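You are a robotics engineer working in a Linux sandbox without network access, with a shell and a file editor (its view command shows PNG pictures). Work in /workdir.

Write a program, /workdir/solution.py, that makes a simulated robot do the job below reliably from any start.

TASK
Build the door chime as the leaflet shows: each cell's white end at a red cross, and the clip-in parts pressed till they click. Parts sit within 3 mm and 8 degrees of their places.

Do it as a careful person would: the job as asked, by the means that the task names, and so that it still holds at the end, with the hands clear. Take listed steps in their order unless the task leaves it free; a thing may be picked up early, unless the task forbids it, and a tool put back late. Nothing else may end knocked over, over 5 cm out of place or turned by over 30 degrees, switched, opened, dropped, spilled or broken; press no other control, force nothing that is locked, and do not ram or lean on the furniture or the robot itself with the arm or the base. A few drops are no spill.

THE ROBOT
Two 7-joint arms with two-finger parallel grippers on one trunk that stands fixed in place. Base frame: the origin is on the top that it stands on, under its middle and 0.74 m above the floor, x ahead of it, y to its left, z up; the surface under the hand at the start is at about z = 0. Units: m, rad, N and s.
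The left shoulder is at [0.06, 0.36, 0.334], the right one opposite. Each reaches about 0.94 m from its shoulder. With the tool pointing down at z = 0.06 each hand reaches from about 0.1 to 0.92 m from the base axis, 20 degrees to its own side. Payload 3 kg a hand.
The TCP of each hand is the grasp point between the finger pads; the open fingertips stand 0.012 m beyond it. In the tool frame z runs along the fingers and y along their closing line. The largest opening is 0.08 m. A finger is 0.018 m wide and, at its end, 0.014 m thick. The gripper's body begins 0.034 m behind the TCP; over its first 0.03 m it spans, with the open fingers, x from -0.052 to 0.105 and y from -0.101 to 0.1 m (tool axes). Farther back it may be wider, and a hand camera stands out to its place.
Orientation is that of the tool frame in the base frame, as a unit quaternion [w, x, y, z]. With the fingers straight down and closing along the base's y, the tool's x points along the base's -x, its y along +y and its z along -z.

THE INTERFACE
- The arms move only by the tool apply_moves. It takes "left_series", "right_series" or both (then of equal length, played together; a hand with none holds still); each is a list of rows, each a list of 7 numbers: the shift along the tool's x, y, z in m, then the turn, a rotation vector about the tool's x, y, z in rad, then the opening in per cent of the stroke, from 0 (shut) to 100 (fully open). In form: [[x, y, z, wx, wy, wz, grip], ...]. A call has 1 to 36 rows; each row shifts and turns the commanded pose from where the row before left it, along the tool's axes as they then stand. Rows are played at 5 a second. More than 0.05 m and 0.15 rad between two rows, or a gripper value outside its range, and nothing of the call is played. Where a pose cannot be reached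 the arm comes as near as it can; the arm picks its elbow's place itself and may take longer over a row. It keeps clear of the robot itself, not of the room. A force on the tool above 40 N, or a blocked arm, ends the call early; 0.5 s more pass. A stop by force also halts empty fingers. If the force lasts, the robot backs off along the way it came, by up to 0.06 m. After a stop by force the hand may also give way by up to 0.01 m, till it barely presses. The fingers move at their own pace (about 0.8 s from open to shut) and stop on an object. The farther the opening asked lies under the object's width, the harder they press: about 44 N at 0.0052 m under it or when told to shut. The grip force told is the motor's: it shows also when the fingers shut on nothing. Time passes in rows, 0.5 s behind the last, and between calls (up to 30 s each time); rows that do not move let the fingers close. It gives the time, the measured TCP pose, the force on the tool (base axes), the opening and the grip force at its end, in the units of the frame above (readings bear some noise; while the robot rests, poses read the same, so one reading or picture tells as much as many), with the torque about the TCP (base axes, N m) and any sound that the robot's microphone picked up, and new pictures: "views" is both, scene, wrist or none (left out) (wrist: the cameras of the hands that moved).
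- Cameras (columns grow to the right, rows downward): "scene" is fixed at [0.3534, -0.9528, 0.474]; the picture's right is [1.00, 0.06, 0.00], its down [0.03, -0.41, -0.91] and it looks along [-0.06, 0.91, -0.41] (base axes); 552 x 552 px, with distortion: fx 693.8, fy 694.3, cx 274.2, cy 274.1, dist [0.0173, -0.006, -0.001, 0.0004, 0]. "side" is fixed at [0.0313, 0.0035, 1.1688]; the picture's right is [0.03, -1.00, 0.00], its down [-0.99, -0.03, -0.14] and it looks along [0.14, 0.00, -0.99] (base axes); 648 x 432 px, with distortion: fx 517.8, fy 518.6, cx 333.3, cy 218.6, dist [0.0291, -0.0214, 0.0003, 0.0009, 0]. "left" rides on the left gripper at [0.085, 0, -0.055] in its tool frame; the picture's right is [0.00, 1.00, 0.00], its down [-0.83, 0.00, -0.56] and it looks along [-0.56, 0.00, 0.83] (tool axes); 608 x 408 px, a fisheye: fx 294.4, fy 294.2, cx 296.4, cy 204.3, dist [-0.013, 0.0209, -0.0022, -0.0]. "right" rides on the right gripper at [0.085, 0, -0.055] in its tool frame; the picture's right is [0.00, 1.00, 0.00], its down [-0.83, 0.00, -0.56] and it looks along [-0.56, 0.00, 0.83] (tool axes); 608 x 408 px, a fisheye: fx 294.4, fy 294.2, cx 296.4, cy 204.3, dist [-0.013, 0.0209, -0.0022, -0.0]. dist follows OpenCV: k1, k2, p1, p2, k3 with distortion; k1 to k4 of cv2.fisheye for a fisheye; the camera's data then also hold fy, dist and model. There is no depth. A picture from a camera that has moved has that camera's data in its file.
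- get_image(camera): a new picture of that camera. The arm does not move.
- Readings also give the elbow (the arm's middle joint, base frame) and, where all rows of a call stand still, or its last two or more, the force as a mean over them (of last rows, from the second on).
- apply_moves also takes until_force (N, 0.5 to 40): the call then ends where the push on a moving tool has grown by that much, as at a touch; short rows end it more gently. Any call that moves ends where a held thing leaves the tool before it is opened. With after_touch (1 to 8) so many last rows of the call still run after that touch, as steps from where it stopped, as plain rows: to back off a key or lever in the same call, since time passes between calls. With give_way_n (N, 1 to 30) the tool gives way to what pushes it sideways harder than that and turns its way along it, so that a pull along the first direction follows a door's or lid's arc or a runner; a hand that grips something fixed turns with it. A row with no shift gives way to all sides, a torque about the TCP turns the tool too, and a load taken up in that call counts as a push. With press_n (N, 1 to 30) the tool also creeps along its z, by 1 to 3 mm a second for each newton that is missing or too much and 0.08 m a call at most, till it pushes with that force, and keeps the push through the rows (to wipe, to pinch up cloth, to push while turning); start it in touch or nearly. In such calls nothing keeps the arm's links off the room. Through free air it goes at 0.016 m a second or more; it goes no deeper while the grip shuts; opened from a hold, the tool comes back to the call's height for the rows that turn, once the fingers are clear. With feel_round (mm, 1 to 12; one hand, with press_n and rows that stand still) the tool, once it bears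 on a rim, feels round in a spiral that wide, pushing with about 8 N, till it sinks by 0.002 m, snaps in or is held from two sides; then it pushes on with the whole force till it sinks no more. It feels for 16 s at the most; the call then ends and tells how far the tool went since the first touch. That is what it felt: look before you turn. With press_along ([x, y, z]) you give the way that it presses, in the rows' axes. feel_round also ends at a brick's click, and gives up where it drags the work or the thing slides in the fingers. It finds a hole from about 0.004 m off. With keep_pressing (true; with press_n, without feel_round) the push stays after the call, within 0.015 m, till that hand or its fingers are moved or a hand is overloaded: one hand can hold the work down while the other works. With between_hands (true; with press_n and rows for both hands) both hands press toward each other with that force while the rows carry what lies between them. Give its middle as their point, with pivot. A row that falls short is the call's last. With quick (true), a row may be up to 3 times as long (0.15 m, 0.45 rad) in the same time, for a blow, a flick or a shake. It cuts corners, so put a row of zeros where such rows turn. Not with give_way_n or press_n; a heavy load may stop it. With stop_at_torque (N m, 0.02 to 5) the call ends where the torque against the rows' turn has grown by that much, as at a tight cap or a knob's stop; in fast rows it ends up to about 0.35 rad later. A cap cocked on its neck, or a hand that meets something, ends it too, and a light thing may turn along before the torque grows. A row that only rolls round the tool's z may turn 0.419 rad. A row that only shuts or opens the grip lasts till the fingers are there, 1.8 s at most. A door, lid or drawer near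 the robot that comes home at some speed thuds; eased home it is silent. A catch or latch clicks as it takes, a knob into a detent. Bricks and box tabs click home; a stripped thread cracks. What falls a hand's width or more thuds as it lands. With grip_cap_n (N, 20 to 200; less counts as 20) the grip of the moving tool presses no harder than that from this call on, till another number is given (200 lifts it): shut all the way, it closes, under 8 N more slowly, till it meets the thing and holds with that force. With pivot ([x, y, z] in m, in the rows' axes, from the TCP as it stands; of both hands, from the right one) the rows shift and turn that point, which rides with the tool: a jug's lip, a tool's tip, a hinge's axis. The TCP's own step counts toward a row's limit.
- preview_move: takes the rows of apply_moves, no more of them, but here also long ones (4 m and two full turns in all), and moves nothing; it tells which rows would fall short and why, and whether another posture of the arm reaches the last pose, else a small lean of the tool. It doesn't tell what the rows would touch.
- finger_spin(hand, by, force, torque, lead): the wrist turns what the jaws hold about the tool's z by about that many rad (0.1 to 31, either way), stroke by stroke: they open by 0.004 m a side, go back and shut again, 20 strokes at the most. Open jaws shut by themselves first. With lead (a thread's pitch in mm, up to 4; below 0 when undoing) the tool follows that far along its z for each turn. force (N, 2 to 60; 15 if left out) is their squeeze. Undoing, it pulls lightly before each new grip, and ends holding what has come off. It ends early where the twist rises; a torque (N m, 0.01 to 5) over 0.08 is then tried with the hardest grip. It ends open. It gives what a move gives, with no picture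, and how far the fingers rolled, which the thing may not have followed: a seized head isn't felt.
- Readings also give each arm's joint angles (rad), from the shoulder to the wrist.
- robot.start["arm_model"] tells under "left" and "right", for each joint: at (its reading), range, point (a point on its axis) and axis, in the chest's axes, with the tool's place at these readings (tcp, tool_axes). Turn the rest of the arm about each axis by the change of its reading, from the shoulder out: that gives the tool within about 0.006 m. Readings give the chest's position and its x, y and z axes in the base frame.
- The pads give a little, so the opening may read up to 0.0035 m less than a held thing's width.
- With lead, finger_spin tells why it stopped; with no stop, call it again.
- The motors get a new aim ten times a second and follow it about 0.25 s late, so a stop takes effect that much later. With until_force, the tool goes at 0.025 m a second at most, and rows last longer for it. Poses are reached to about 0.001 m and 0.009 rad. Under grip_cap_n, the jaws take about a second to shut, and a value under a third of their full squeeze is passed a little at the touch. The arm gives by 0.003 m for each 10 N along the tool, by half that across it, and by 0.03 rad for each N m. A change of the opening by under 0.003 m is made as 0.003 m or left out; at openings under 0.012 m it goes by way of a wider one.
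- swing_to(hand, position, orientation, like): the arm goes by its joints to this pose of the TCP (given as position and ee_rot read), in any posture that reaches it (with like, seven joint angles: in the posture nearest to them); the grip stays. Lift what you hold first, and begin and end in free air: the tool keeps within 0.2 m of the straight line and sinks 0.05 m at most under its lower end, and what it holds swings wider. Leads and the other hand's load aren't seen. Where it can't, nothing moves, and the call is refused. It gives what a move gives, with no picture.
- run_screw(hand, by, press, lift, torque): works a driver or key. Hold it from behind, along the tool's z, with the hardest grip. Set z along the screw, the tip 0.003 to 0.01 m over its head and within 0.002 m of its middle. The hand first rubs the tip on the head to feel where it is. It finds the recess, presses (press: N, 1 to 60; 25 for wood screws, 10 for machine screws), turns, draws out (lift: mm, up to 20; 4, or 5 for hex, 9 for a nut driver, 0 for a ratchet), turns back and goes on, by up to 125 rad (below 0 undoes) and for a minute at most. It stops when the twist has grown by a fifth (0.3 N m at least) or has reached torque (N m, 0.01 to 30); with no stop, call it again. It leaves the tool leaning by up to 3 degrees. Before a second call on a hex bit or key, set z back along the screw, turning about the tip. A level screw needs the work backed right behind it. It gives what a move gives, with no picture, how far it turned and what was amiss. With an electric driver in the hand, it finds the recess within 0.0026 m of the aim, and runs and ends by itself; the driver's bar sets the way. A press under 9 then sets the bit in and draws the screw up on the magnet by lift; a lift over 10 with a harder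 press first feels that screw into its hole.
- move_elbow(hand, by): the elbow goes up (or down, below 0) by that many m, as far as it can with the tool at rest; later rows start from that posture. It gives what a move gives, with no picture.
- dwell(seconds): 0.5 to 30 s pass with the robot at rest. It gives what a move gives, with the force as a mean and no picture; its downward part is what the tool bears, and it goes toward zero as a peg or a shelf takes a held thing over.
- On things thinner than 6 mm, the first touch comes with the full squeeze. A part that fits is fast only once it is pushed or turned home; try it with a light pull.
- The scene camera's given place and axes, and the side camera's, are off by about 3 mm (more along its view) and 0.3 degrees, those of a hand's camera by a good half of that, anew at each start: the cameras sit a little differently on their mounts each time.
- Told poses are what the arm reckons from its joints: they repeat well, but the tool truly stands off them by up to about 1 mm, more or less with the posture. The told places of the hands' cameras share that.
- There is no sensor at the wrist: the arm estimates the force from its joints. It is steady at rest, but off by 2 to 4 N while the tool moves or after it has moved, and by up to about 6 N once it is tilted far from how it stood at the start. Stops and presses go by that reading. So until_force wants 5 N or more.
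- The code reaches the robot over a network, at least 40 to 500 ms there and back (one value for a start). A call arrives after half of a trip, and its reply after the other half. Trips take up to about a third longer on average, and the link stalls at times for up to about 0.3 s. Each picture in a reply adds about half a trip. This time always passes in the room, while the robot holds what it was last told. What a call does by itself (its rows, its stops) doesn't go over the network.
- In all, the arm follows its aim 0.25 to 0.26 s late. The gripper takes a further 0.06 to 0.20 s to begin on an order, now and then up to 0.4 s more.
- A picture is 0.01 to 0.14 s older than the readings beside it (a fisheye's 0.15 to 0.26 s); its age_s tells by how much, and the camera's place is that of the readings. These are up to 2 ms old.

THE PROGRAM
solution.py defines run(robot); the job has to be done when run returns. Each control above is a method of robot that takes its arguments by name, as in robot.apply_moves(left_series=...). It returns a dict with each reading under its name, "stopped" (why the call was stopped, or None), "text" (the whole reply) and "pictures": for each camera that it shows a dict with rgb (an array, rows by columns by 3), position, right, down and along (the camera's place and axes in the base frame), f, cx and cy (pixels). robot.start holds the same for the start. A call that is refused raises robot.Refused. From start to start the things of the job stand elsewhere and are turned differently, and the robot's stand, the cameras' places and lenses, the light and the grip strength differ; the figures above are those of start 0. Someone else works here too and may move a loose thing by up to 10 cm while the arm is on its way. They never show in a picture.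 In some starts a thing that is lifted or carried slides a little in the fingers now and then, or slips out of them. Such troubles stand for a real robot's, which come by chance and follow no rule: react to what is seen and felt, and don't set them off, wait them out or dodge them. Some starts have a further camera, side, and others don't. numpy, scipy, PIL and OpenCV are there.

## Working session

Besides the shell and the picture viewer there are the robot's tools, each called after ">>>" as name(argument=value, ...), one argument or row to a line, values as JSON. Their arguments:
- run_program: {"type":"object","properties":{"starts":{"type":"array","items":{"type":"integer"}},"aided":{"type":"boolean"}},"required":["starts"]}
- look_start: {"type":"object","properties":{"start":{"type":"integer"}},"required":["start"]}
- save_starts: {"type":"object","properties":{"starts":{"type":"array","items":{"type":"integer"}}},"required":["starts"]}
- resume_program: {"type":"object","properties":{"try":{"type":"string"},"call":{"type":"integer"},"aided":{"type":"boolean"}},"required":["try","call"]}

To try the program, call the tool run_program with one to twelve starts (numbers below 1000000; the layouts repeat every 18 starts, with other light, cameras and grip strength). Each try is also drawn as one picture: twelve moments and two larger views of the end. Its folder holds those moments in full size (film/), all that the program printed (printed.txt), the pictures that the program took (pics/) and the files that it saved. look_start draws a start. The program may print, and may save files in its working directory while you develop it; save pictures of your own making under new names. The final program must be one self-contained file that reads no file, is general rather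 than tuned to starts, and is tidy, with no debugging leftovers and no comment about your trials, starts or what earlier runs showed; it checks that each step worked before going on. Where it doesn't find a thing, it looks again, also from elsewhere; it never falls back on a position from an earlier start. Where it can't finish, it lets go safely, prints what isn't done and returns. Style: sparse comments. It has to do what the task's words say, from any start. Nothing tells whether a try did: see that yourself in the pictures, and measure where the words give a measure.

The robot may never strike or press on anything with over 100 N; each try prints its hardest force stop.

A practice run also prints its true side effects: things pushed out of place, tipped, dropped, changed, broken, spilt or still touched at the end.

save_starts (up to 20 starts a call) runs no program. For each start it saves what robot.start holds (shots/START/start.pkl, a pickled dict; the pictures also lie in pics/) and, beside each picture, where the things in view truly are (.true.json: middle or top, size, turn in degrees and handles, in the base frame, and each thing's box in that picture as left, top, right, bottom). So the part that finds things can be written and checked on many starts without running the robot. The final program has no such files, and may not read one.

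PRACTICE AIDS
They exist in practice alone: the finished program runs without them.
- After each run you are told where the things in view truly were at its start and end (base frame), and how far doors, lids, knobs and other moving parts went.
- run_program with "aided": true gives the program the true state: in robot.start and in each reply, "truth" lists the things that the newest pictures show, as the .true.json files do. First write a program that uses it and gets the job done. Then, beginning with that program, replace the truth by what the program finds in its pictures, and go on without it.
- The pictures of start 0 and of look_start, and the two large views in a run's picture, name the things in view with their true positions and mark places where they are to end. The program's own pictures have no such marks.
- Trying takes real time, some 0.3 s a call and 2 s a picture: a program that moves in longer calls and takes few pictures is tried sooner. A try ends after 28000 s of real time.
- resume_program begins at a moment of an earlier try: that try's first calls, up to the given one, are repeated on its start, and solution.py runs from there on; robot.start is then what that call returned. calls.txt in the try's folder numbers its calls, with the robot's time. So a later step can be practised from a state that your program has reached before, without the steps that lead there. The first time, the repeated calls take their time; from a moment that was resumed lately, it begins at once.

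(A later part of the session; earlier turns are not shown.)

```bash
cd /workdir; cat > src/f_move.py <<'E'


# ---------------------------------------------------------------- moving an arm

SLACK = 0.07
HOME = np.array([0, -0.45, 0, -2.35, 0, 1.9, 0])


class Trouble(Exception):
    """A step did not go as planned."""


def line(start, end, step=0.015, turn=0.07, extra_roll=0.0, bulge=(0, 0, 0), ease=False):
    """Poses from start (left out) to end; the roll about the tool's z may go the long way round."""
    *_, z, w = Rotation.from_matrix(start[:3, :3].T @ end[:3, :3]).as_quat(canonical=True)
    roll = 2 * np.arctan2(z, w) + extra_roll
    lean = Rotation.from_matrix(start[:3, :3].T @ end[:3, :3] @ rot(-roll * EZ)).as_rotvec()
    shift = end[:3, 3] - start[:3, 3]
    length = max((np.linalg.norm(shift) + 4 * np.linalg.norm(bulge)) / step, np.hypot(np.linalg.norm(lean), roll) / turn)
    count = int(length * (1.6 if ease else 1)) + 1
    shares = np.arange(1, count + 1) / count
    if ease:
        shares = (1 - np.cos(np.pi * shares)) / 2
    poses = np.tile(np.eye(4), (count, 1, 1))
    poses[:, :3, :3] = start[:3, :3] @ rot(np.outer(shares, lean)) @ rot(np.outer(shares, roll * EZ))
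    poses[:, :3, 3] = start[:3, 3] + np.outer(shares, shift) + np.outer(4 * shares * (1 - shares), bulge)
    return poses


def trace(room, starts, poses, hand):
    """Follows the poses from each posture, as the robot's controller does; tells how many poses each one gets through."""
    chain, angles, path = room.chain, starts, []
    for pose in poses:
        angles = chain.follow(angles, pose)
        path.append(angles)
    path = np.stack(path, 1)
    fine = (chain.slack(path) > SLACK) & (np.abs(np.diff(path, axis=1, prepend=starts[:, None])).max(2) < 0.3) & (path[..., 3] < -0.7)
    fine = np.logical_and.accumulate(fine, 1)
    if fine.any():
        fine[fine] = room.arm_gaps(path[fine], hand) > 0
    return path, np.logical_and.accumulate(fine, 1).sum(1)


def entries(room, goal, rise, hand, near=HOME):
    """Postures above the goal, by at least the rise, from which the arm can go straight down to it."""
    chain = room.chain
    angles = chain.postures(goal)
    angles = angles[chain.slack(angles) > SLACK + 0.05]
    if len(angles):
        gaps = room.arm_gaps(angles, hand)
        costs = (np.abs(angles - near) + np.abs(angles - HOME) * [1, 0, 2, 0, 1, 0, 0.3]).sum(1)
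        costs -= 8 * np.minimum(chain.slack(angles), 0.3) + 80 * np.minimum(gaps, 0.04)
        angles = angles[gaps > 0.004][np.argsort(costs[gaps > 0.004])[:48:3]]
    if not len(angles):
        return []
    poses = line(goal, shifted(goal, (rise + 0.09) * EZ))
    poses = poses[:np.argmin(np.r_[room.tool_gaps(poses, hand) > 0, False])]
    needed = max(np.sum(poses[:, 2, 3] < goal[2, 3] + rise), 1)
    if len(poses) < max(needed, 1):
        return []
    path, counts = trace(room, angles, poses, hand)
    return [postures[count - 1] for postures, count in zip(path, counts) if count >= needed]


def joint_route(room, start, goals, hand, load):
    """Postures to swing through, found by growing trees from both ends."""
    chain, random = room.chain, np.random.default_rng(0)
    margin = min(0.03, 0.8 * room.tool_gaps(chain.links(np.array([start, goals[0]]))[:, 7], load).min())
    least = min(0, room.arm_gaps(start[None], hand)[0] - 0.002)

    def free(first, second):
        path = np.linspace(first, second, int(np.abs(second - first).max() / 0.05) + 2)
        return room.arm_gaps(path, hand).min() > least and room.tool_gaps(chain.links(path)[:, 7], load).min() > margin

    for goal in goals[:4]:
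        if free(start, goal):
            return [goal]
    trees = [[[start]], [[goal] for goal in goals[:4]]]
    for attempt in range(600):
        side = attempt % 2
        branch = trees[side][int(random.random() ** 2 * len(trees[side]))]
        aim = np.where(random.random(7) < 0.5, HOME, trees[1 - side][0][0]) + random.normal(0, 0.4, 7)
        via = np.clip(branch[-1] + random.uniform(0, 0.7, 7) * (aim - branch[-1]), chain.low + 0.2, chain.high - 0.2)
        if not free(branch[-1], via):
            continue
        trees[side].append(branch + [via])
        for other in sorted(trees[1 - side], key=lambda other: np.abs(other[-1] - via).max())[:2]:
            if free(via, other[-1]):
                route = branch + [via] + other[::-1]
                return (route[::-1] if side else route)[1:]
    return None


class Arm:
    """One arm: its readings, its camera, and moves that keep clear of a room."""

    def __init__(self, robot, side):
        self.robot, self.side = robot, side
        self.chain = Chain(side, robot.start["arm_model"][side])
        self.mount = CAMERA
        self.grip, self.held = 100.0, None
        self.take(robot.start)

    def take(self, reply):
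        def reading(name):
            return np.array(reply[f"{self.side}_{name}"], float)
        self.pose = frame(reading("position"), Rotation.from_quat(np.roll(reading("ee_rot"), -1)).as_matrix())
        self.angles, self.width, self.force = self.chain.angles(reading("joint angles")), float(reading("width")), reading("ft_force")
        return reply

    def links(self):
        return self.chain.links(self.angles)

    def boxes(self):
        """The hand, and the hand with what it holds."""
        hand = hand_boxes(self.width)
        return hand, hand + Boxes.around(self.held.kind.shape.bounds, self.held.in_hand) if self.held else hand

    def play(self, poses, rest=0, **options):
        """Takes the tool through the poses, then stands still for some rows; ends at the first stop."""
        rows, last = [], self.pose
        for pose in poses:
            rows.append([*step_between(np.eye(4), inverse(last) @ pose).tolist(), self.grip])
            last = pose
        rows += rest * [[0.0] * 6 + [self.grip]]
        for first in range(0, len(rows), 36):
            reply = self.take(self.robot.apply_moves(**{f"{self.side}_series": rows[first:first + 36]}, **options))
            if reply["stopped"]:
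                break
        return reply

    def glide(self, poses, rest=0):
        reply = self.play(poses, rest)
        if reply["stopped"]:
            raise Trouble(f"the {self.side} arm stopped: {reply['stopped']}")

    def shift(self, by, rest=0):
        self.glide(line(self.pose, shifted(self.pose, by), 0.025, ease=True), rest)

    def open_to(self, width):
        self.grip = float(np.clip(width / 0.08 * 100, 0, 100))
        return self.play([], rest=1)

    def swing(self, angles):
        for posture in np.linspace(self.angles, angles, int(np.abs(angles - self.angles).max() / 0.9) + 2)[1:]:
            tool = self.chain.links(posture)[7]
            try:
                reply = self.take(self.robot.swing_to(
                    hand=self.side, position=tool[:3, 3].tolist(), like=self.chain.readings(posture),
                    orientation=np.roll(Rotation.from_matrix(tool[:3, :3]).as_quat(), 1).tolist()))
            except self.robot.Refused as refusal:
                raise Trouble(f"the {self.side} arm cannot swing there: {refusal}") from None
            if reply["stopped"]:
                raise Trouble(f"the {self.side} arm stopped: {reply['stopped']}")

    def straight_way(self, room, hover, goal):
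        """Poses that lead to the hover without a change of posture, and leave the way down to the goal open."""
        hand, load = self.boxes()
        margin = min(0.015, 0.8 * room.tool_gaps(np.array([self.pose, hover]), load).min())
        outward = unit(((self.pose[:3, 3] + hover[:3, 3]) / 2 - self.chain.base[:3, 3]) * [1, 1, 0])
        for bulge in (0 * EZ, 0.04 * EZ, 0.1 * EZ + 0.04 * outward, 0.05 * EZ + 0.12 * outward):
            for extra_roll in (0, 2 * np.pi, -2 * np.pi):
                poses = line(self.pose, hover, 0.045, 0.14, extra_roll, bulge, ease=True)
                if len(poses) > 72 or room.tool_gaps(poses, load).min() <= margin:
                    continue
                whole = np.concatenate([poses, line(hover, goal)])
                if trace(room, self.angles[None], whole, hand)[1][0] == len(whole):
                    return poses
        return None

    def travel(self, room, goal, rise=0.0):
        """Goes to a pose the rise above the goal, in a posture from which the goal can be reached."""
        hover = shifted(goal, rise * EZ)
        hand, load = self.boxes()
        for _ in range(3):
            way = self.straight_way(room, hover, goal)
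            if way is not None:
                return self.glide(way, rest=2)
            goals = entries(room, goal, rise, hand, self.angles)
            if not goals:
                break
            upward = line(self.pose, shifted(self.pose, np.clip(0.19 - self.pose[2, 3], 0, 0.1) * EZ))
            count = min(trace(room, self.angles[None], upward, hand)[1][0], np.argmin(np.r_[room.tool_gaps(upward, load) > 0, False]))
            if count > 1:
                self.shift(upward[count - 1, :3, 3] - self.pose[:3, 3])
            route = joint_route(room, self.angles, goals, hand, load)
            if route is None:
                break
            for posture in route:
                self.swing(posture)
        raise Trouble(f"no way for the {self.side} arm")
E
cat > src/g_grips.py <<'E'


# ---------------------------------------------------------------- ways to hold a part

AXES = [sign * axis for axis in np.eye(3) for sign in (1, -1)]
PAD = np.stack(np.meshgrid(np.linspace(-8, 8, 7), 0, np.linspace(-4, 11.5, 11)), -1).reshape(-1, 3) * MM


class Grip:
    """A pose of the tool in a part's frame, and the part's width there."""

    def __init__(self, pose, width):
        self.pose, self.width = pose, width
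        self.opening = min(width + 0.014, 0.08)


def up_axis(pose):
    return max(AXES, key=lambda axis: pose[2, :3] @ axis)


def tool_axes(closing, back):
    return np.c_[np.cross(back, closing), closing, -back]


def best_hold(kind, closing, back, ups):
    """The grip from that direction with the most pad on the part, the hand clear of the table under each up axis."""
    axes, width = tool_axes(closing, back), 2 * kind.body @ np.abs(closing)
    steps = np.stack(np.meshgrid(np.arange(-14, 15), 0, np.arange(-40, 5)), -1).reshape(-1, 3) * MM
    places = kind.centre + steps @ axes.T
    hand = hand_boxes(min(width + 0.014, 0.08))
    for up in ups:
        places = places[places @ up + hand.lowest(axes.T @ up).min() > (kind.shape.corners @ up).min() + 1.8 * MM]
    overlap = np.all(np.abs(places[:, None] + PAD @ axes.T - kind.centre) <= kind.body, 2).mean(1)
    own = Boxes.around(kind.shape.bounds)
    for index in np.argsort(4 * np.linalg.norm(places - kind.centre, axis=1) - overlap):
        if overlap[index] < 0.22:
            break
        pose = frame(places[index], axes)
        if hand_boxes(width + 5 * MM).carried(pose[None]).gaps(own).min() > 1.4 * MM:
            return Grip(pose, width)
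    return None


@functools.cache
def table_grips(kind, up, new_up):
    """Grips that pick a part up with one axis up and put it down with another; the tool leans between the two."""
    up, new_up, grips = np.array(up), np.array(new_up), []
    leans = (0, 20, -20, 35, -35, 52, -52) if up @ new_up > 0.5 else (35, 55, 45) if up @ new_up > -0.5 else ()
    for lean in np.radians(leans):
        for closing in AXES:
            if abs(closing @ up) + abs(closing @ new_up) < 0.5 and kind.body @ np.abs(closing) < 0.034:
                toward = np.cross(closing, up) if up @ new_up > 0.5 else new_up
                grips.append(best_hold(kind, closing, np.cos(lean) * up + np.sin(lean) * toward, (up, new_up)))
    return [grip for grip in grips if grip]


def turns_needed(kind, up, limit=2):
    if up[2] > 0.5:
        return 0
    if limit == 0 or kind.body @ np.abs(up) > 0.05:
        return 9
    return 1 + min([turns_needed(kind, axis, limit - 1) for axis in AXES
                    if abs(axis @ up) < 0.5 and table_grips(kind, tuple(up), tuple(axis))], default=9)


def seat_grips(kind):
    """Grips from straight above for putting a part in, the most central first."""
    closing, width = np.eye(3)[kind.seat_axis], 2 * kind.body[kind.seat_axis]
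    asides = (0, 3, -3, 5, -5) if kind is MOUNT else (0,)
    return [Grip(frame(kind.seat_height * EZ + aside * MM * np.cross(closing, EZ), tool_axes(sign * closing, EZ)), width)
            for aside in asides for sign in (1, -1)]
E
sed -i 's/^import itertools$/import functools\nimport itertools/' src/a_geom.py
cat > t6.py <<'E'
from dev import *
import time
for k in (COIL,TERMINAL,CELL,STRAP,MOUNT,SHORT_RESONATOR,LONG_RESONATOR,LONG_BAR):
    t=time.time(); print(k.name,[(r.astype(int).tolist(),turns_needed(k,r)) for r in k.rests],round(time.time()-t,1))
    up=k.rests[0]
    for nu in AXES:
        G=table_grips(k,tuple(up),tuple(nu))
        if nu@up>.5: print('   same',len(G)); continue
        if nu.min()<0: continue
        for g in G: 
            ov=np.all(np.abs(apply(g.pose,PAD)-k.centre)<=k.body,1).mean()
            print('   ',nu,'tcp',g.pose[:3,3]*1e3,'back',-g.pose[:3,2],'cam up' if g.pose[:3,0]@up>0 else 'cam down',round(ov,2))
E
python t6.py
```

```text
coil [([1, 0, 0], 1), ([0, 0, 1], 0), ([0, 0, -1], 2)] 0.8
   same 23
    [0. 1. 0.] tcp [ 5.24 13.44 16.5 ] back [0.82 0.57 0.  ] cam up 0.96
    [0. 1. 0.] tcp [ 6.64  0.98 16.5 ] back [0.82 0.57 0.  ] cam down 0.92
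    [0. 1. 0.] tcp [ 7.21 -0.16 16.5 ] back [0.57 0.82 0.  ] cam up 0.86
    [0. 1. 0.] tcp [ 4.95 -0.71 16.5 ] back [0.71 0.71 0.  ] cam up 0.95
    [0. 0. 1.] tcp [13.52  0.   32.07] back [0.82 0.   0.57] cam down 0.39
    [0. 0. 1.] tcp [ 9.59  0.   35.42] back [0.57 0.   0.82] cam up 0.4
    [0. 0. 1.] tcp [ 8.49  0.   37.71] back [0.71 0.   0.71] cam up 0.3
terminal block [([1, 0, 0], 1), ([0, 0, 1], 0), ([0, 0, -1], 2), ([0, 1, 0], 1)] 0.6
   same 12
    [0. 0. 1.] tcp [11.71  0.   19.42] back [0.82 0.   0.57] cam down 0.26
    [0. 0. 1.] tcp [12.7   0.   19.42] back [0.57 0.   0.82] cam up 0.22
cell [([0, 0, 1], 0), ([1, 0, 0], 1), ([-1, 0, 0], 1)] 0.3
    [1. 0. 0.] tcp [-0.98  0.   18.57] back [0.57 0.   0.82] cam down 0.99
    [1. 0. 0.] tcp [-3.2   0.   19.31] back [0.82 0.   0.57] cam up 0.96
    [1. 0. 0.] tcp [12.73  0.   17.24] back [0.71 0.   0.71] cam up 1.0
    [0. 1. 0.] tcp [ 0.    6.8  19.23] back [0.   0.57 0.82] cam down 0.94
    [0. 1. 0.] tcp [ 0.    6.23 19.8 ] back [0.   0.82 0.57] cam up 0.94
   same 24
strap [([0, 0, 1], 0), ([1, 0, 0], 2), ([0, 1, 0], 1)] 0.3
    [0. 1. 0.] tcp [ 0.    1.39 18.45] back [0.   0.57 0.82] cam down 0.26
    [0. 1. 0.] tcp [ 0.   23.84 17.38] back [0.   0.57 0.82] cam up 0.32
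    [0. 1. 0.] tcp [ 0.    5.66 17.31] back [0.   0.71 0.71] cam up 0.31
   same 24
bar mount [([1, 0, 0], 1), ([0, 0, 1], 0), ([0, 1, 0], 1), ([0, 0, -1], 2)] 0.2
   same 24
    [0. 1. 0.] tcp [11.14 10.24 11.5 ] back [0.82 0.57 0.  ] cam down 0.26
    [0. 1. 0.] tcp [11.88  9.99 11.5 ] back [0.57 0.82 0.  ] cam up 0.26
    [0. 0. 1.] tcp [10.89  0.   20.35] back [0.82 0.   0.57] cam down 0.42
    [0. 0. 1.] tcp [11.55  0.   19.28] back [0.57 0.   0.82] cam up 0.34
short resonator [([0, 1, 0], 1), ([0, 0, 1], 0), ([1, 0, 0], 1), ([0, 0, -1], 2)] 0.3
    [1. 0. 0.] tcp [-5.08  8.44 17.  ] back [0.57 0.82 0.  ] cam down 0.81
    [1. 0. 0.] tcp [24.09  9.99 17.  ] back [0.57 0.82 0.  ] cam up 0.68
    [1. 0. 0.] tcp [ 0.9   9.18 17.  ] back [0.82 0.57 0.  ] cam up 0.69
    [1. 0. 0.] tcp [ 7.07  7.07 17.  ] back [0.71 0.71 0.  ] cam up 0.84
   same 24
    [0. 0. 1.] tcp [ 0.    8.44 24.13] back [0.   0.82 0.57] cam down 0.81
    [0. 0. 1.] tcp [ 0.    9.26 21.5 ] back [0.   0.57 0.82] cam up 0.69
    [0. 0. 1.] tcp [ 0.    7.78 37.51] back [0.   0.71 0.71] cam up 0.35
long resonator [([0, 1, 0], 2), ([0, 0, 1], 0), ([1, 0, 0], 1), ([0, 0, -1], 2)] 0.7
    [1. 0. 0.] tcp [-5.08  8.44 17.  ] back [0.57 0.82 0.  ] cam down 0.81
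    [1. 0. 0.] tcp [15.98  7.13 17.  ] back [0.57 0.82 0.  ] cam up 0.87
    [1. 0. 0.] tcp [ 4.5   9.26 17.  ] back [0.82 0.57 0.  ] cam up 0.69
    [1. 0. 0.] tcp [-0.    7.07 17.  ] back [0.71 0.71 0.  ] cam up 0.84
   same 12
long tone bar [([0, 0, 1], 0), ([0, 1, 0], 10)] 0.0
    [1. 0. 0.] tcp [ 5.74  0.   21.19] back [0.57 0.   0.82] cam up 0.94
    [1. 0. 0.] tcp [17.61  0.   18.98] back [0.57 0.   0.82] cam down 0.99
    [1. 0. 0.] tcp [36.77  0.   29.97] back [0.71 0.   0.71] cam up 0.4
   same 10
```

```bash
cd /workdir; cat > t5.py <<'E'
from t2 import *
from ba import edges,locate
import ba
T=things(3); sc=scene_of(T)
items=pickle.load(open('v/items.pkl','rb'))
src=open('ba.py').read().replace("Outline(v,sh,T,others,folds,spacing=3)","Outline(v,sh,T,others,spacing=3)"); open('ba.py','w').write(src); exec(src.split('\n',1)[1])
def G(d): return type('g',(),d)
def coil(d):
    g=G(d); return Shape([block(about(g.bw),about(g.bl),(0,g.bh),'black'),block(about(g.cw),(g.ci,g.co),(g.bh,g.h),'black'),block(about(g.cw),(-g.co,-g.ci),(g.bh,g.h),'black'),
      rod(1,(g.z,0),g.r,about(g.ci),'copper'),rod(1,(g.z,0),2.3,about(42),'steel',sides=10,traced=False)])
def cell(d):
    g=G(d); return Shape([rod(0,(0,13),g.r,(g.e0,g.m),'blue',sides=24),rod(0,(0,13),g.r,(g.m,g.e1),'white',sides=24)])
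def res(d):
    g=G(d); return Shape([block(about(g.l),about(g.w),(0,g.h),'grey'),rod(1,(g.z,0),g.r,about(g.w+.05),'black')])
def mount(d):
    g=G(d); return Shape([block(about(g.a),about(g.b),(0,g.f),'red')]+[Prism([(s*g.s,g.f),(s*g.b,g.f),(s*g.b,g.h),(s*(g.s+g.c),g.h),(s*g.s,g.h-g.c)],0,about(g.a),'red') for s in(1,-1)])
for name,b,D in (('coil',coil,dict(bw=12,bl=30,bh=6.5,cw=11,ci=23,co=26.5,z=21,r=10.7,h=33)),('cell',cell,dict(r=13,e0=-25,m=12,e1=24.5)),('short resonator',res,dict(l=31,w=10,h=34,z=22,r=7.3)),('bar mount',mount,dict(a=8,b=9,f=12,s=1.75,c=2,h=23))):
    it=[i for i in items if i[1]==name]; k=[k for k in KN.values() if k.name==name][0]
    poses=[shifted(P,p-apply(P,k.centre)) for v,n,p,P in it]
    bundle(b,D,list(D),[i[0] for i in it],poses,[],reaches=(4,3,2,2,2),dsig=1,psig=(.003,.003,.0001,.002,.002,.02))
E
python t5.py
```

```text
rms 0.329 {'bw': 12.19, 'bl': 29.9, 'bh': 6.61, 'cw': 11.76, 'ci': 22.06, 'co': 25.89, 'z': 19.66, 'r': 11.47, 'h': 32.39}
rms 0.309 {'r': 12.88, 'e0': -24.54, 'm': 11.45, 'e1': 24.17}
rms 0.35 {'l': 30.96, 'w': 9.36, 'h': 33.79, 'z': 21.82, 'r': 7.46}
rms 0.301 {'a': 8.04, 'b': 9.04, 'f': 10.86, 's': 1.67, 'c': 2.18, 'h': 22.87}
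```

```bash
cd /workdir; ls; wc -l src/*.py; cat build.sh; cat src/a_geom.py src/b_models.py
```

```text
__pycache__
ba.py
build.sh
dev.py
exp
kin0.py
lib0.py
m_parts.py
m_plate.py
m_plate2.py
m_plate3.py
pics
plate_fit.pkl
plate_fit3.pkl
runs
shots
solution.py
src
start0
t1.py
t2.py
t3.py
t4.py
t5.py
t6.py
truth.py
v
vis.py
  131 src/a_geom.py
  119 src/b_models.py
  183 src/c_view.py
  122 src/c_wfind.py
   76 src/d_arm.py
  101 src/e_room.py
  191 src/f_move.py
   71 src/g_grips.py
  994 total
#!/bin/bash
# build.sh [extra files]: joins the sources (and an experiment) into solution.py
cat src/*.py "$@" > solution.py; python -m py_compile solution.py && wc -l solution.py
"""Builds the door chime: finds each part with the hand cameras, stands it up and presses it into its place."""
import functools
import itertools

import cv2
import numpy as np
from scipy.spatial.transform import Rotation

MM = 0.001
DEG = np.pi / 180
EX, EY, EZ = np.eye(3)


# ---------------------------------------------------------------- geometry

def rot(vector):
    return Rotation.from_rotvec(vector).as_matrix()


def frame(place=(0, 0, 0), axes=None):
    pose = np.eye(4)
    pose[:3, 3] = place
    if axes is not None:
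        pose[:3, :3] = axes
    return pose


def inverse(pose):
    return frame(-pose[:3, :3].T @ pose[:3, 3], pose[:3, :3].T)


def apply(pose, points):
    return np.asarray(points) @ pose[:3, :3].T + pose[:3, 3]


def shifted(pose, by):
    return frame(by) @ pose


def nudged(pose, step):
    """The pose after a shift (step[:3]) and a turn about its own origin (step[3:]), both in outer axes."""
    return frame(pose[:3, 3] + step[:3], rot(step[3:]) @ pose[:3, :3])


def step_between(start, end):
    turn = Rotation.from_matrix(end[:3, :3] @ start[:3, :3].T).as_rotvec()
    return np.r_[end[:3, 3] - start[:3, 3], turn]


def gap(start, end):
    step = step_between(start, end)
    return np.linalg.norm(step[:3]), np.linalg.norm(step[3:])


def yawed(yaw, axes=np.eye(3)):
    return rot(yaw * EZ) @ axes


def unit(vectors):
    return vectors / (np.linalg.norm(vectors, axis=-1, keepdims=True) + 1e-12)


class Prism:
    """A convex outline drawn out along one axis; sizes in mm. The outline's axes follow that axis cyclically."""

    def __init__(self, outline, axis, span, paint, traced=True, solid=True):
        outline = np.array(outline, float)
        count = len(outline)
        ends = [np.roll(np.c_[np.full(count, end), outline], axis, 1) for end in span]
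        self.corners = np.vstack(ends) * MM
        this, after = np.arange(count), (np.arange(count) + 1) % count
        self.edges = self.corners[np.r_[np.c_[this, after], np.c_[this, after] + count, np.c_[this, this + count]]]
        along = np.eye(3)[axis]
        normals = np.vstack([unit(np.cross(self.corners[after] - self.corners[this], along)), along, along])
        on_plane = self.corners[np.r_[this, 0, count]]
        normals *= np.sign(np.sum(normals * (on_plane - self.corners.mean(0)), 1))[:, None]
        self.planes = np.c_[normals, np.sum(normals * on_plane, 1)]
        self.paint, self.traced, self.solid = paint, traced, solid


def block(x, y, z, paint, **options):
    return Prism([(x[0], y[0]), (x[1], y[0]), (x[1], y[1]), (x[0], y[1])], 2, z, paint, **options)


def rod(axis, middle, radius, span, paint, sides=20, **options):
    angles = (np.arange(sides) + 0.5) * 2 * np.pi / sides
    outline = np.c_[np.cos(angles), np.sin(angles)] * radius * 2 / (1 + np.cos(np.pi / sides)) + middle
    return Prism(outline, axis, span, paint, **options)


def about(half, middle=0.0):
    return middle - half, middle + half


class Shape:
    """A rigid thing made of prisms."""

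    def __init__(self, prisms):
        self.prisms = prisms
        sizes = [len(prism.planes) for prism in prisms]
        self.first, self.owner = np.cumsum([0] + sizes[:-1]), np.repeat(np.arange(len(prisms)), sizes)
        self.planes = np.vstack([prism.planes for prism in prisms])
        self.paint = np.repeat([PAINTS.index(prism.paint) for prism in prisms], sizes)
        self.corners = np.vstack([prism.corners for prism in prisms])
        self.bounds = np.array([(prism.corners.min(0), prism.corners.max(0)) for prism in prisms if prism.solid])
        self.middle = (self.corners.min(0) + self.corners.max(0)) / 2
        self.radius = np.linalg.norm(self.corners - self.middle, axis=1).max()

    def edge_points(self, spacing):
        """Points on the traced edges, and the edges' directions there."""
        edges = np.vstack([prism.edges for prism in self.prisms if prism.traced])
        runs = edges[:, 1] - edges[:, 0]
        counts = np.round(np.linalg.norm(runs, axis=1) / spacing + 0.2).astype(int)
        which = np.repeat(np.arange(len(edges)), counts)
        share = (np.arange(len(which)) - np.repeat(np.cumsum(counts) - counts, counts) + 0.5) / counts[which]
        return edges[which, 0] + runs[which] * share[:, None], unit(runs[which])

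    def cast(self, origin, rays):
        """How far each ray goes till it meets the shape, and the face that it meets."""
        depth, face = np.full(len(rays), np.inf), np.zeros(len(rays), int)
        near = np.flatnonzero(np.linalg.norm(np.cross(rays, self.middle - origin), axis=1) < self.radius)
        for chunk in np.array_split(near, len(near) // 2000 + 1):
            slope = rays[chunk] @ self.planes[:, :3].T + 1e-12
            reach = (self.planes[:, 3] - self.planes[:, :3] @ origin) / slope
            entering = np.where(slope < 0, reach, -np.inf)
            enter = np.maximum.reduceat(entering, self.first, axis=1)
            leave = np.minimum.reduceat(np.where(slope > 0, reach, np.inf), self.first, axis=1)
            enter = np.where((enter < leave) & (enter > 0), enter, np.inf)
            depth[chunk] = enter.min(1)
            face[chunk] = np.where(self.owner == enter.argmin(1)[:, None], entering, -np.inf).argmax(1)
        return depth, face


# ---------------------------------------------------------------- the kit and the hand (sizes in mm)

# Each paint as seen on a top face and on a side face, with the picture balanced on the table's wood.
COLOURS = {
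    "unknown": ((128, 128, 128), (128, 128, 128)), "wood": ((170, 130, 80), (95, 68, 34)),
    "mat": ((45, 85, 65), (28, 50, 35)), "white": ((225, 215, 192), (135, 116, 90)),
    "grey": ((86, 88, 90), (42, 32, 25)), "black": ((34, 31, 32), (27, 18, 7)),
    "red": ((188, 58, 24), (102, 26, 3)), "green": ((37, 123, 54), (21, 62, 11)),
    "yellow": ((222, 172, 26), (146, 102, 3)), "blue": ((27, 83, 163), (24, 45, 82)),
    "copper": ((185, 84, 17), (118, 48, 3)), "brass": ((200, 150, 25), (120, 75, 12)),
    "steel": ((175, 165, 160), (108, 78, 34)),
}
PAINTS = list(COLOURS)
UNKNOWN, WOOD, MAT, WHITE = range(4)
SHADES = np.array(list(COLOURS.values()), float)
CAMERA = frame((0.085, 0, -0.055), rot(-34.3 * DEG * EY) @ rot(90 * DEG * EZ))
BEVEL = 0.2 * MM
PLATE_TOP = 6.8 * MM
RACK_FLOOR, TRAY_FLOOR = 6 * MM, 4 * MM


def pocket(u, v, half_u, half_v, rim=6.0, lined=True):
    prisms = []
    for side in (1, -1):
        profile = [(0, 0), (2.8, 0), (2.8, rim), (1.5, rim), (0, rim - 1.5)]
        prisms.append(Prism([(v + side * (half_v + out), z) for out, z in profile], 0, about(half_u + 2.8, u), "white"))
        prisms.append(Prism([(z, u + side * (half_u + out)) for out, z in profile], 1, about(half_v + 2.8, v), "white"))
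    return prisms + lined * [block(about(half_u, u), about(half_v, v), (0, rim - 1.5), "grey", solid=False)]


def plate_shape():
    arc = [(112 + 8 * np.cos(angle), 84 + 8 * np.sin(angle)) for angle in np.radians([0, 30, 60, 90])]
    half = arc + [(-x, y) for x, y in arc[::-1]]
    prisms = [Prism(half + [(-x, -y) for x, y in half], 2, (-5, 0), "white"),
              block(about(142), about(107), (-6.8, -5), "mat", traced=False),
              block(about(7, 83), about(4.6), (0, 27), "white"), block(about(4, 83), about(2.5), (27, 36), "white")]
    for u, v, half_u, half_v in [(-79, 0, 12, 30), (-27, 0, 12, 30), (19, 0, 7, 24), (0, 77, 31, 10), (0, -77, 42, 10)]:
        prisms += pocket(u, v, half_u + 0.3, half_v + 0.3)
    for side in (1, -1):
        prisms += pocket(side * 46.9, 50, 8.3, 9.3) + pocket(side * 55.2, -50, 8.3, 9.3) + pocket(83, side * 21, 25.5, 13.3, 9.0, False)
        prisms += [block(about(3, side * u), about(5, v), (0, 18), "white") for u, v in ((89, 50), (104, -50))]
        prisms += [block(about(0.5, 83 + end), about(5, side * 21), (8, 18), "steel", traced=False) for end in (26.4, -26.4)]
        for u, half_u, half_v, paint in ((15, 6.9, 1.8, "red"), (15, 1.8, 6.9, "red"), (-15, 6, 1.8, "black")):
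            prisms.append(block(about(half_u, 83 + side * u), about(half_v, side * 21), (0, 0.05), paint, solid=False))
    return Shape(prisms)


def hand_shape(opening):
    """The hand with some margin, as it hides things from its own camera."""
    half = opening / 2 / MM
    prisms = [block(about(27), about(104), (-110, -32), "unknown")]
    for side in (1, -1):
        prisms.append(block(about(10.5), (side * (half - 1), side * (half + 15)), (-6.5, 14), "unknown"))
        shank = [(side * (half + y), z) for y, z in ((2, -5), (16, 2), (29, -24), (29, -34), (8, -34))]
        prisms.append(Prism(shank, 0, about(12), "unknown"))
    return Shape(prisms)


class Kind:
    """A sort of part. Its origin is the middle of its underside as it sits in the chime.

    body: the half sizes of the box in which the fingers take it; rests: the axes that may point up, the likeliest
    first; seat_grip: the closing axis and the height of the grasp point for putting it in."""

    def __init__(self, name, prisms, paint, body, rests, seat_grip, reversible=True):
        self.name, self.shape, self.paint = name, Shape(prisms), PAINTS.index(paint)
        self.body = np.array(body) * MM
        self.centre = self.body[2] * EZ
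        self.rests, self.seat_axis, self.seat_height = rests, seat_grip[0], seat_grip[1] * MM
        self.twins = [np.eye(4)] + reversible * [frame(axes=yawed(np.pi))]

    def resting(self, up, yaw, place, floor=0.0):
        """Its pose with that axis up and its centre over the place."""
        along = EX if abs(up[0]) < 0.5 else EY
        axes = yawed(yaw, np.array([along, np.cross(up, along), up]))
        height = floor + self.centre @ up - (self.shape.corners @ up).min()
        return frame(np.r_[place[:2], height] - axes @ self.centre, axes)


def resonator(name, half):
    prisms = [block(about(half), about(10), (0, 34), "grey"), rod(1, (22, 0), 7.3, about(10.05), "black", solid=False)]
    return Kind(name, prisms, "grey", (half, 10, 17), (EY, EZ, EX, -EZ), (1, 26))


def tone_bar(name, half, paint):
    return Kind(name, [block(about(half), about(1.5), (0, 26), paint)], paint, (half, 1.5, 13), (EZ, EY), (1, 30))


COIL = Kind("coil", [block(about(12), about(30), (0, 6.5), "black"), rod(1, (21, 0), 10.7, about(23), "copper"),
                     block(about(11), (23, 26.5), (6.5, 33), "black"), block(about(11), (-26.5, -23), (6.5, 33), "black"),
                     rod(1, (21, 0), 2.3, about(42), "steel", 8, traced=False)],
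            "copper", (11, 26.5, 16.5), (EX, EZ, -EZ), (0, 24))
TERMINAL = Kind("terminal block", [block(about(7), about(24), (0, 20), "green")]
                + [rod(2, (0, y), 3.7, (20, 22), "steel", 10, traced=False) for y in (-15, 0, 15)],
                "green", (7, 24, 10), (EX, EZ, -EZ, EY), (0, 20.5))
CELL = Kind("cell", [rod(0, (0, 13), 13, (-25, 12), "blue", 24), rod(0, (0, 13), 13, (12, 24.5), "white", 24)],
            "blue", (25, 13, 13), (EZ, EX, -EX), (0, 32), reversible=False)
STRAP = Kind("strap", [block(about(9), (side * 2.8, side * 32), (0, 12), "yellow") for side in (1, -1)]
             + [block((side * 4.3, side * 9), about(2.8), (0, 12), "yellow") for side in (1, -1)]
             + [block(about(4.3), about(2.8), (0.1, 11.9), "black", solid=False)],
             "yellow", (9, 32, 6), (EZ, EX, EY), (0, 14.5))
MOUNT = Kind("bar mount", [block(about(8), about(9), (0, 12), "red")]
             + [Prism([(side * y, z) for y, z in ((1.75, 12), (9, 12), (9, 23), (3.75, 23), (1.75, 21))], 0, about(8), "red")
                for side in (1, -1)],
             "red", (8, 9, 11.5), (EX, EZ, EY, -EZ), (0, 21))
SHORT_RESONATOR, LONG_RESONATOR = resonator("short resonator", 31), resonator("long resonator", 42)
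SHORT_BAR, LONG_BAR = tone_bar("short tone bar", 85, "steel"), tone_bar("long tone bar", 100, "brass")
PLATE = plate_shape()
LEAFLET = Shape([Prism([(0, 0), (193, 0), (145, 265)], 0, about(210), "unknown")])

# The leaflet's steps in order: the part, its place on the plate and its turn there.
STEPS = [(kind, frame(np.array(place) * MM, yawed(turn))) for kind, place, turn in [
    (COIL, (-79, 0, 0), 0), (COIL, (-27, 0, 0), 0), (TERMINAL, (19, 0, 0), 0),
    (CELL, (83, 21, 0), 0), (CELL, (83, -21, 0), np.pi), (STRAP, (83, 0, 27), 0),
    (LONG_RESONATOR, (0, -77, 0), 0), (SHORT_RESONATOR, (0, 77, 0), 0),
    (MOUNT, (55.2, -50, 0), 0), (MOUNT, (-55.2, -50, 0), 0), (MOUNT, (46.9, 50, 0), 0), (MOUNT, (-46.9, 50, 0), 0),
    (LONG_BAR, (0, -50, 12), 0), (SHORT_BAR, (0, 50, 12), 0)]]
```

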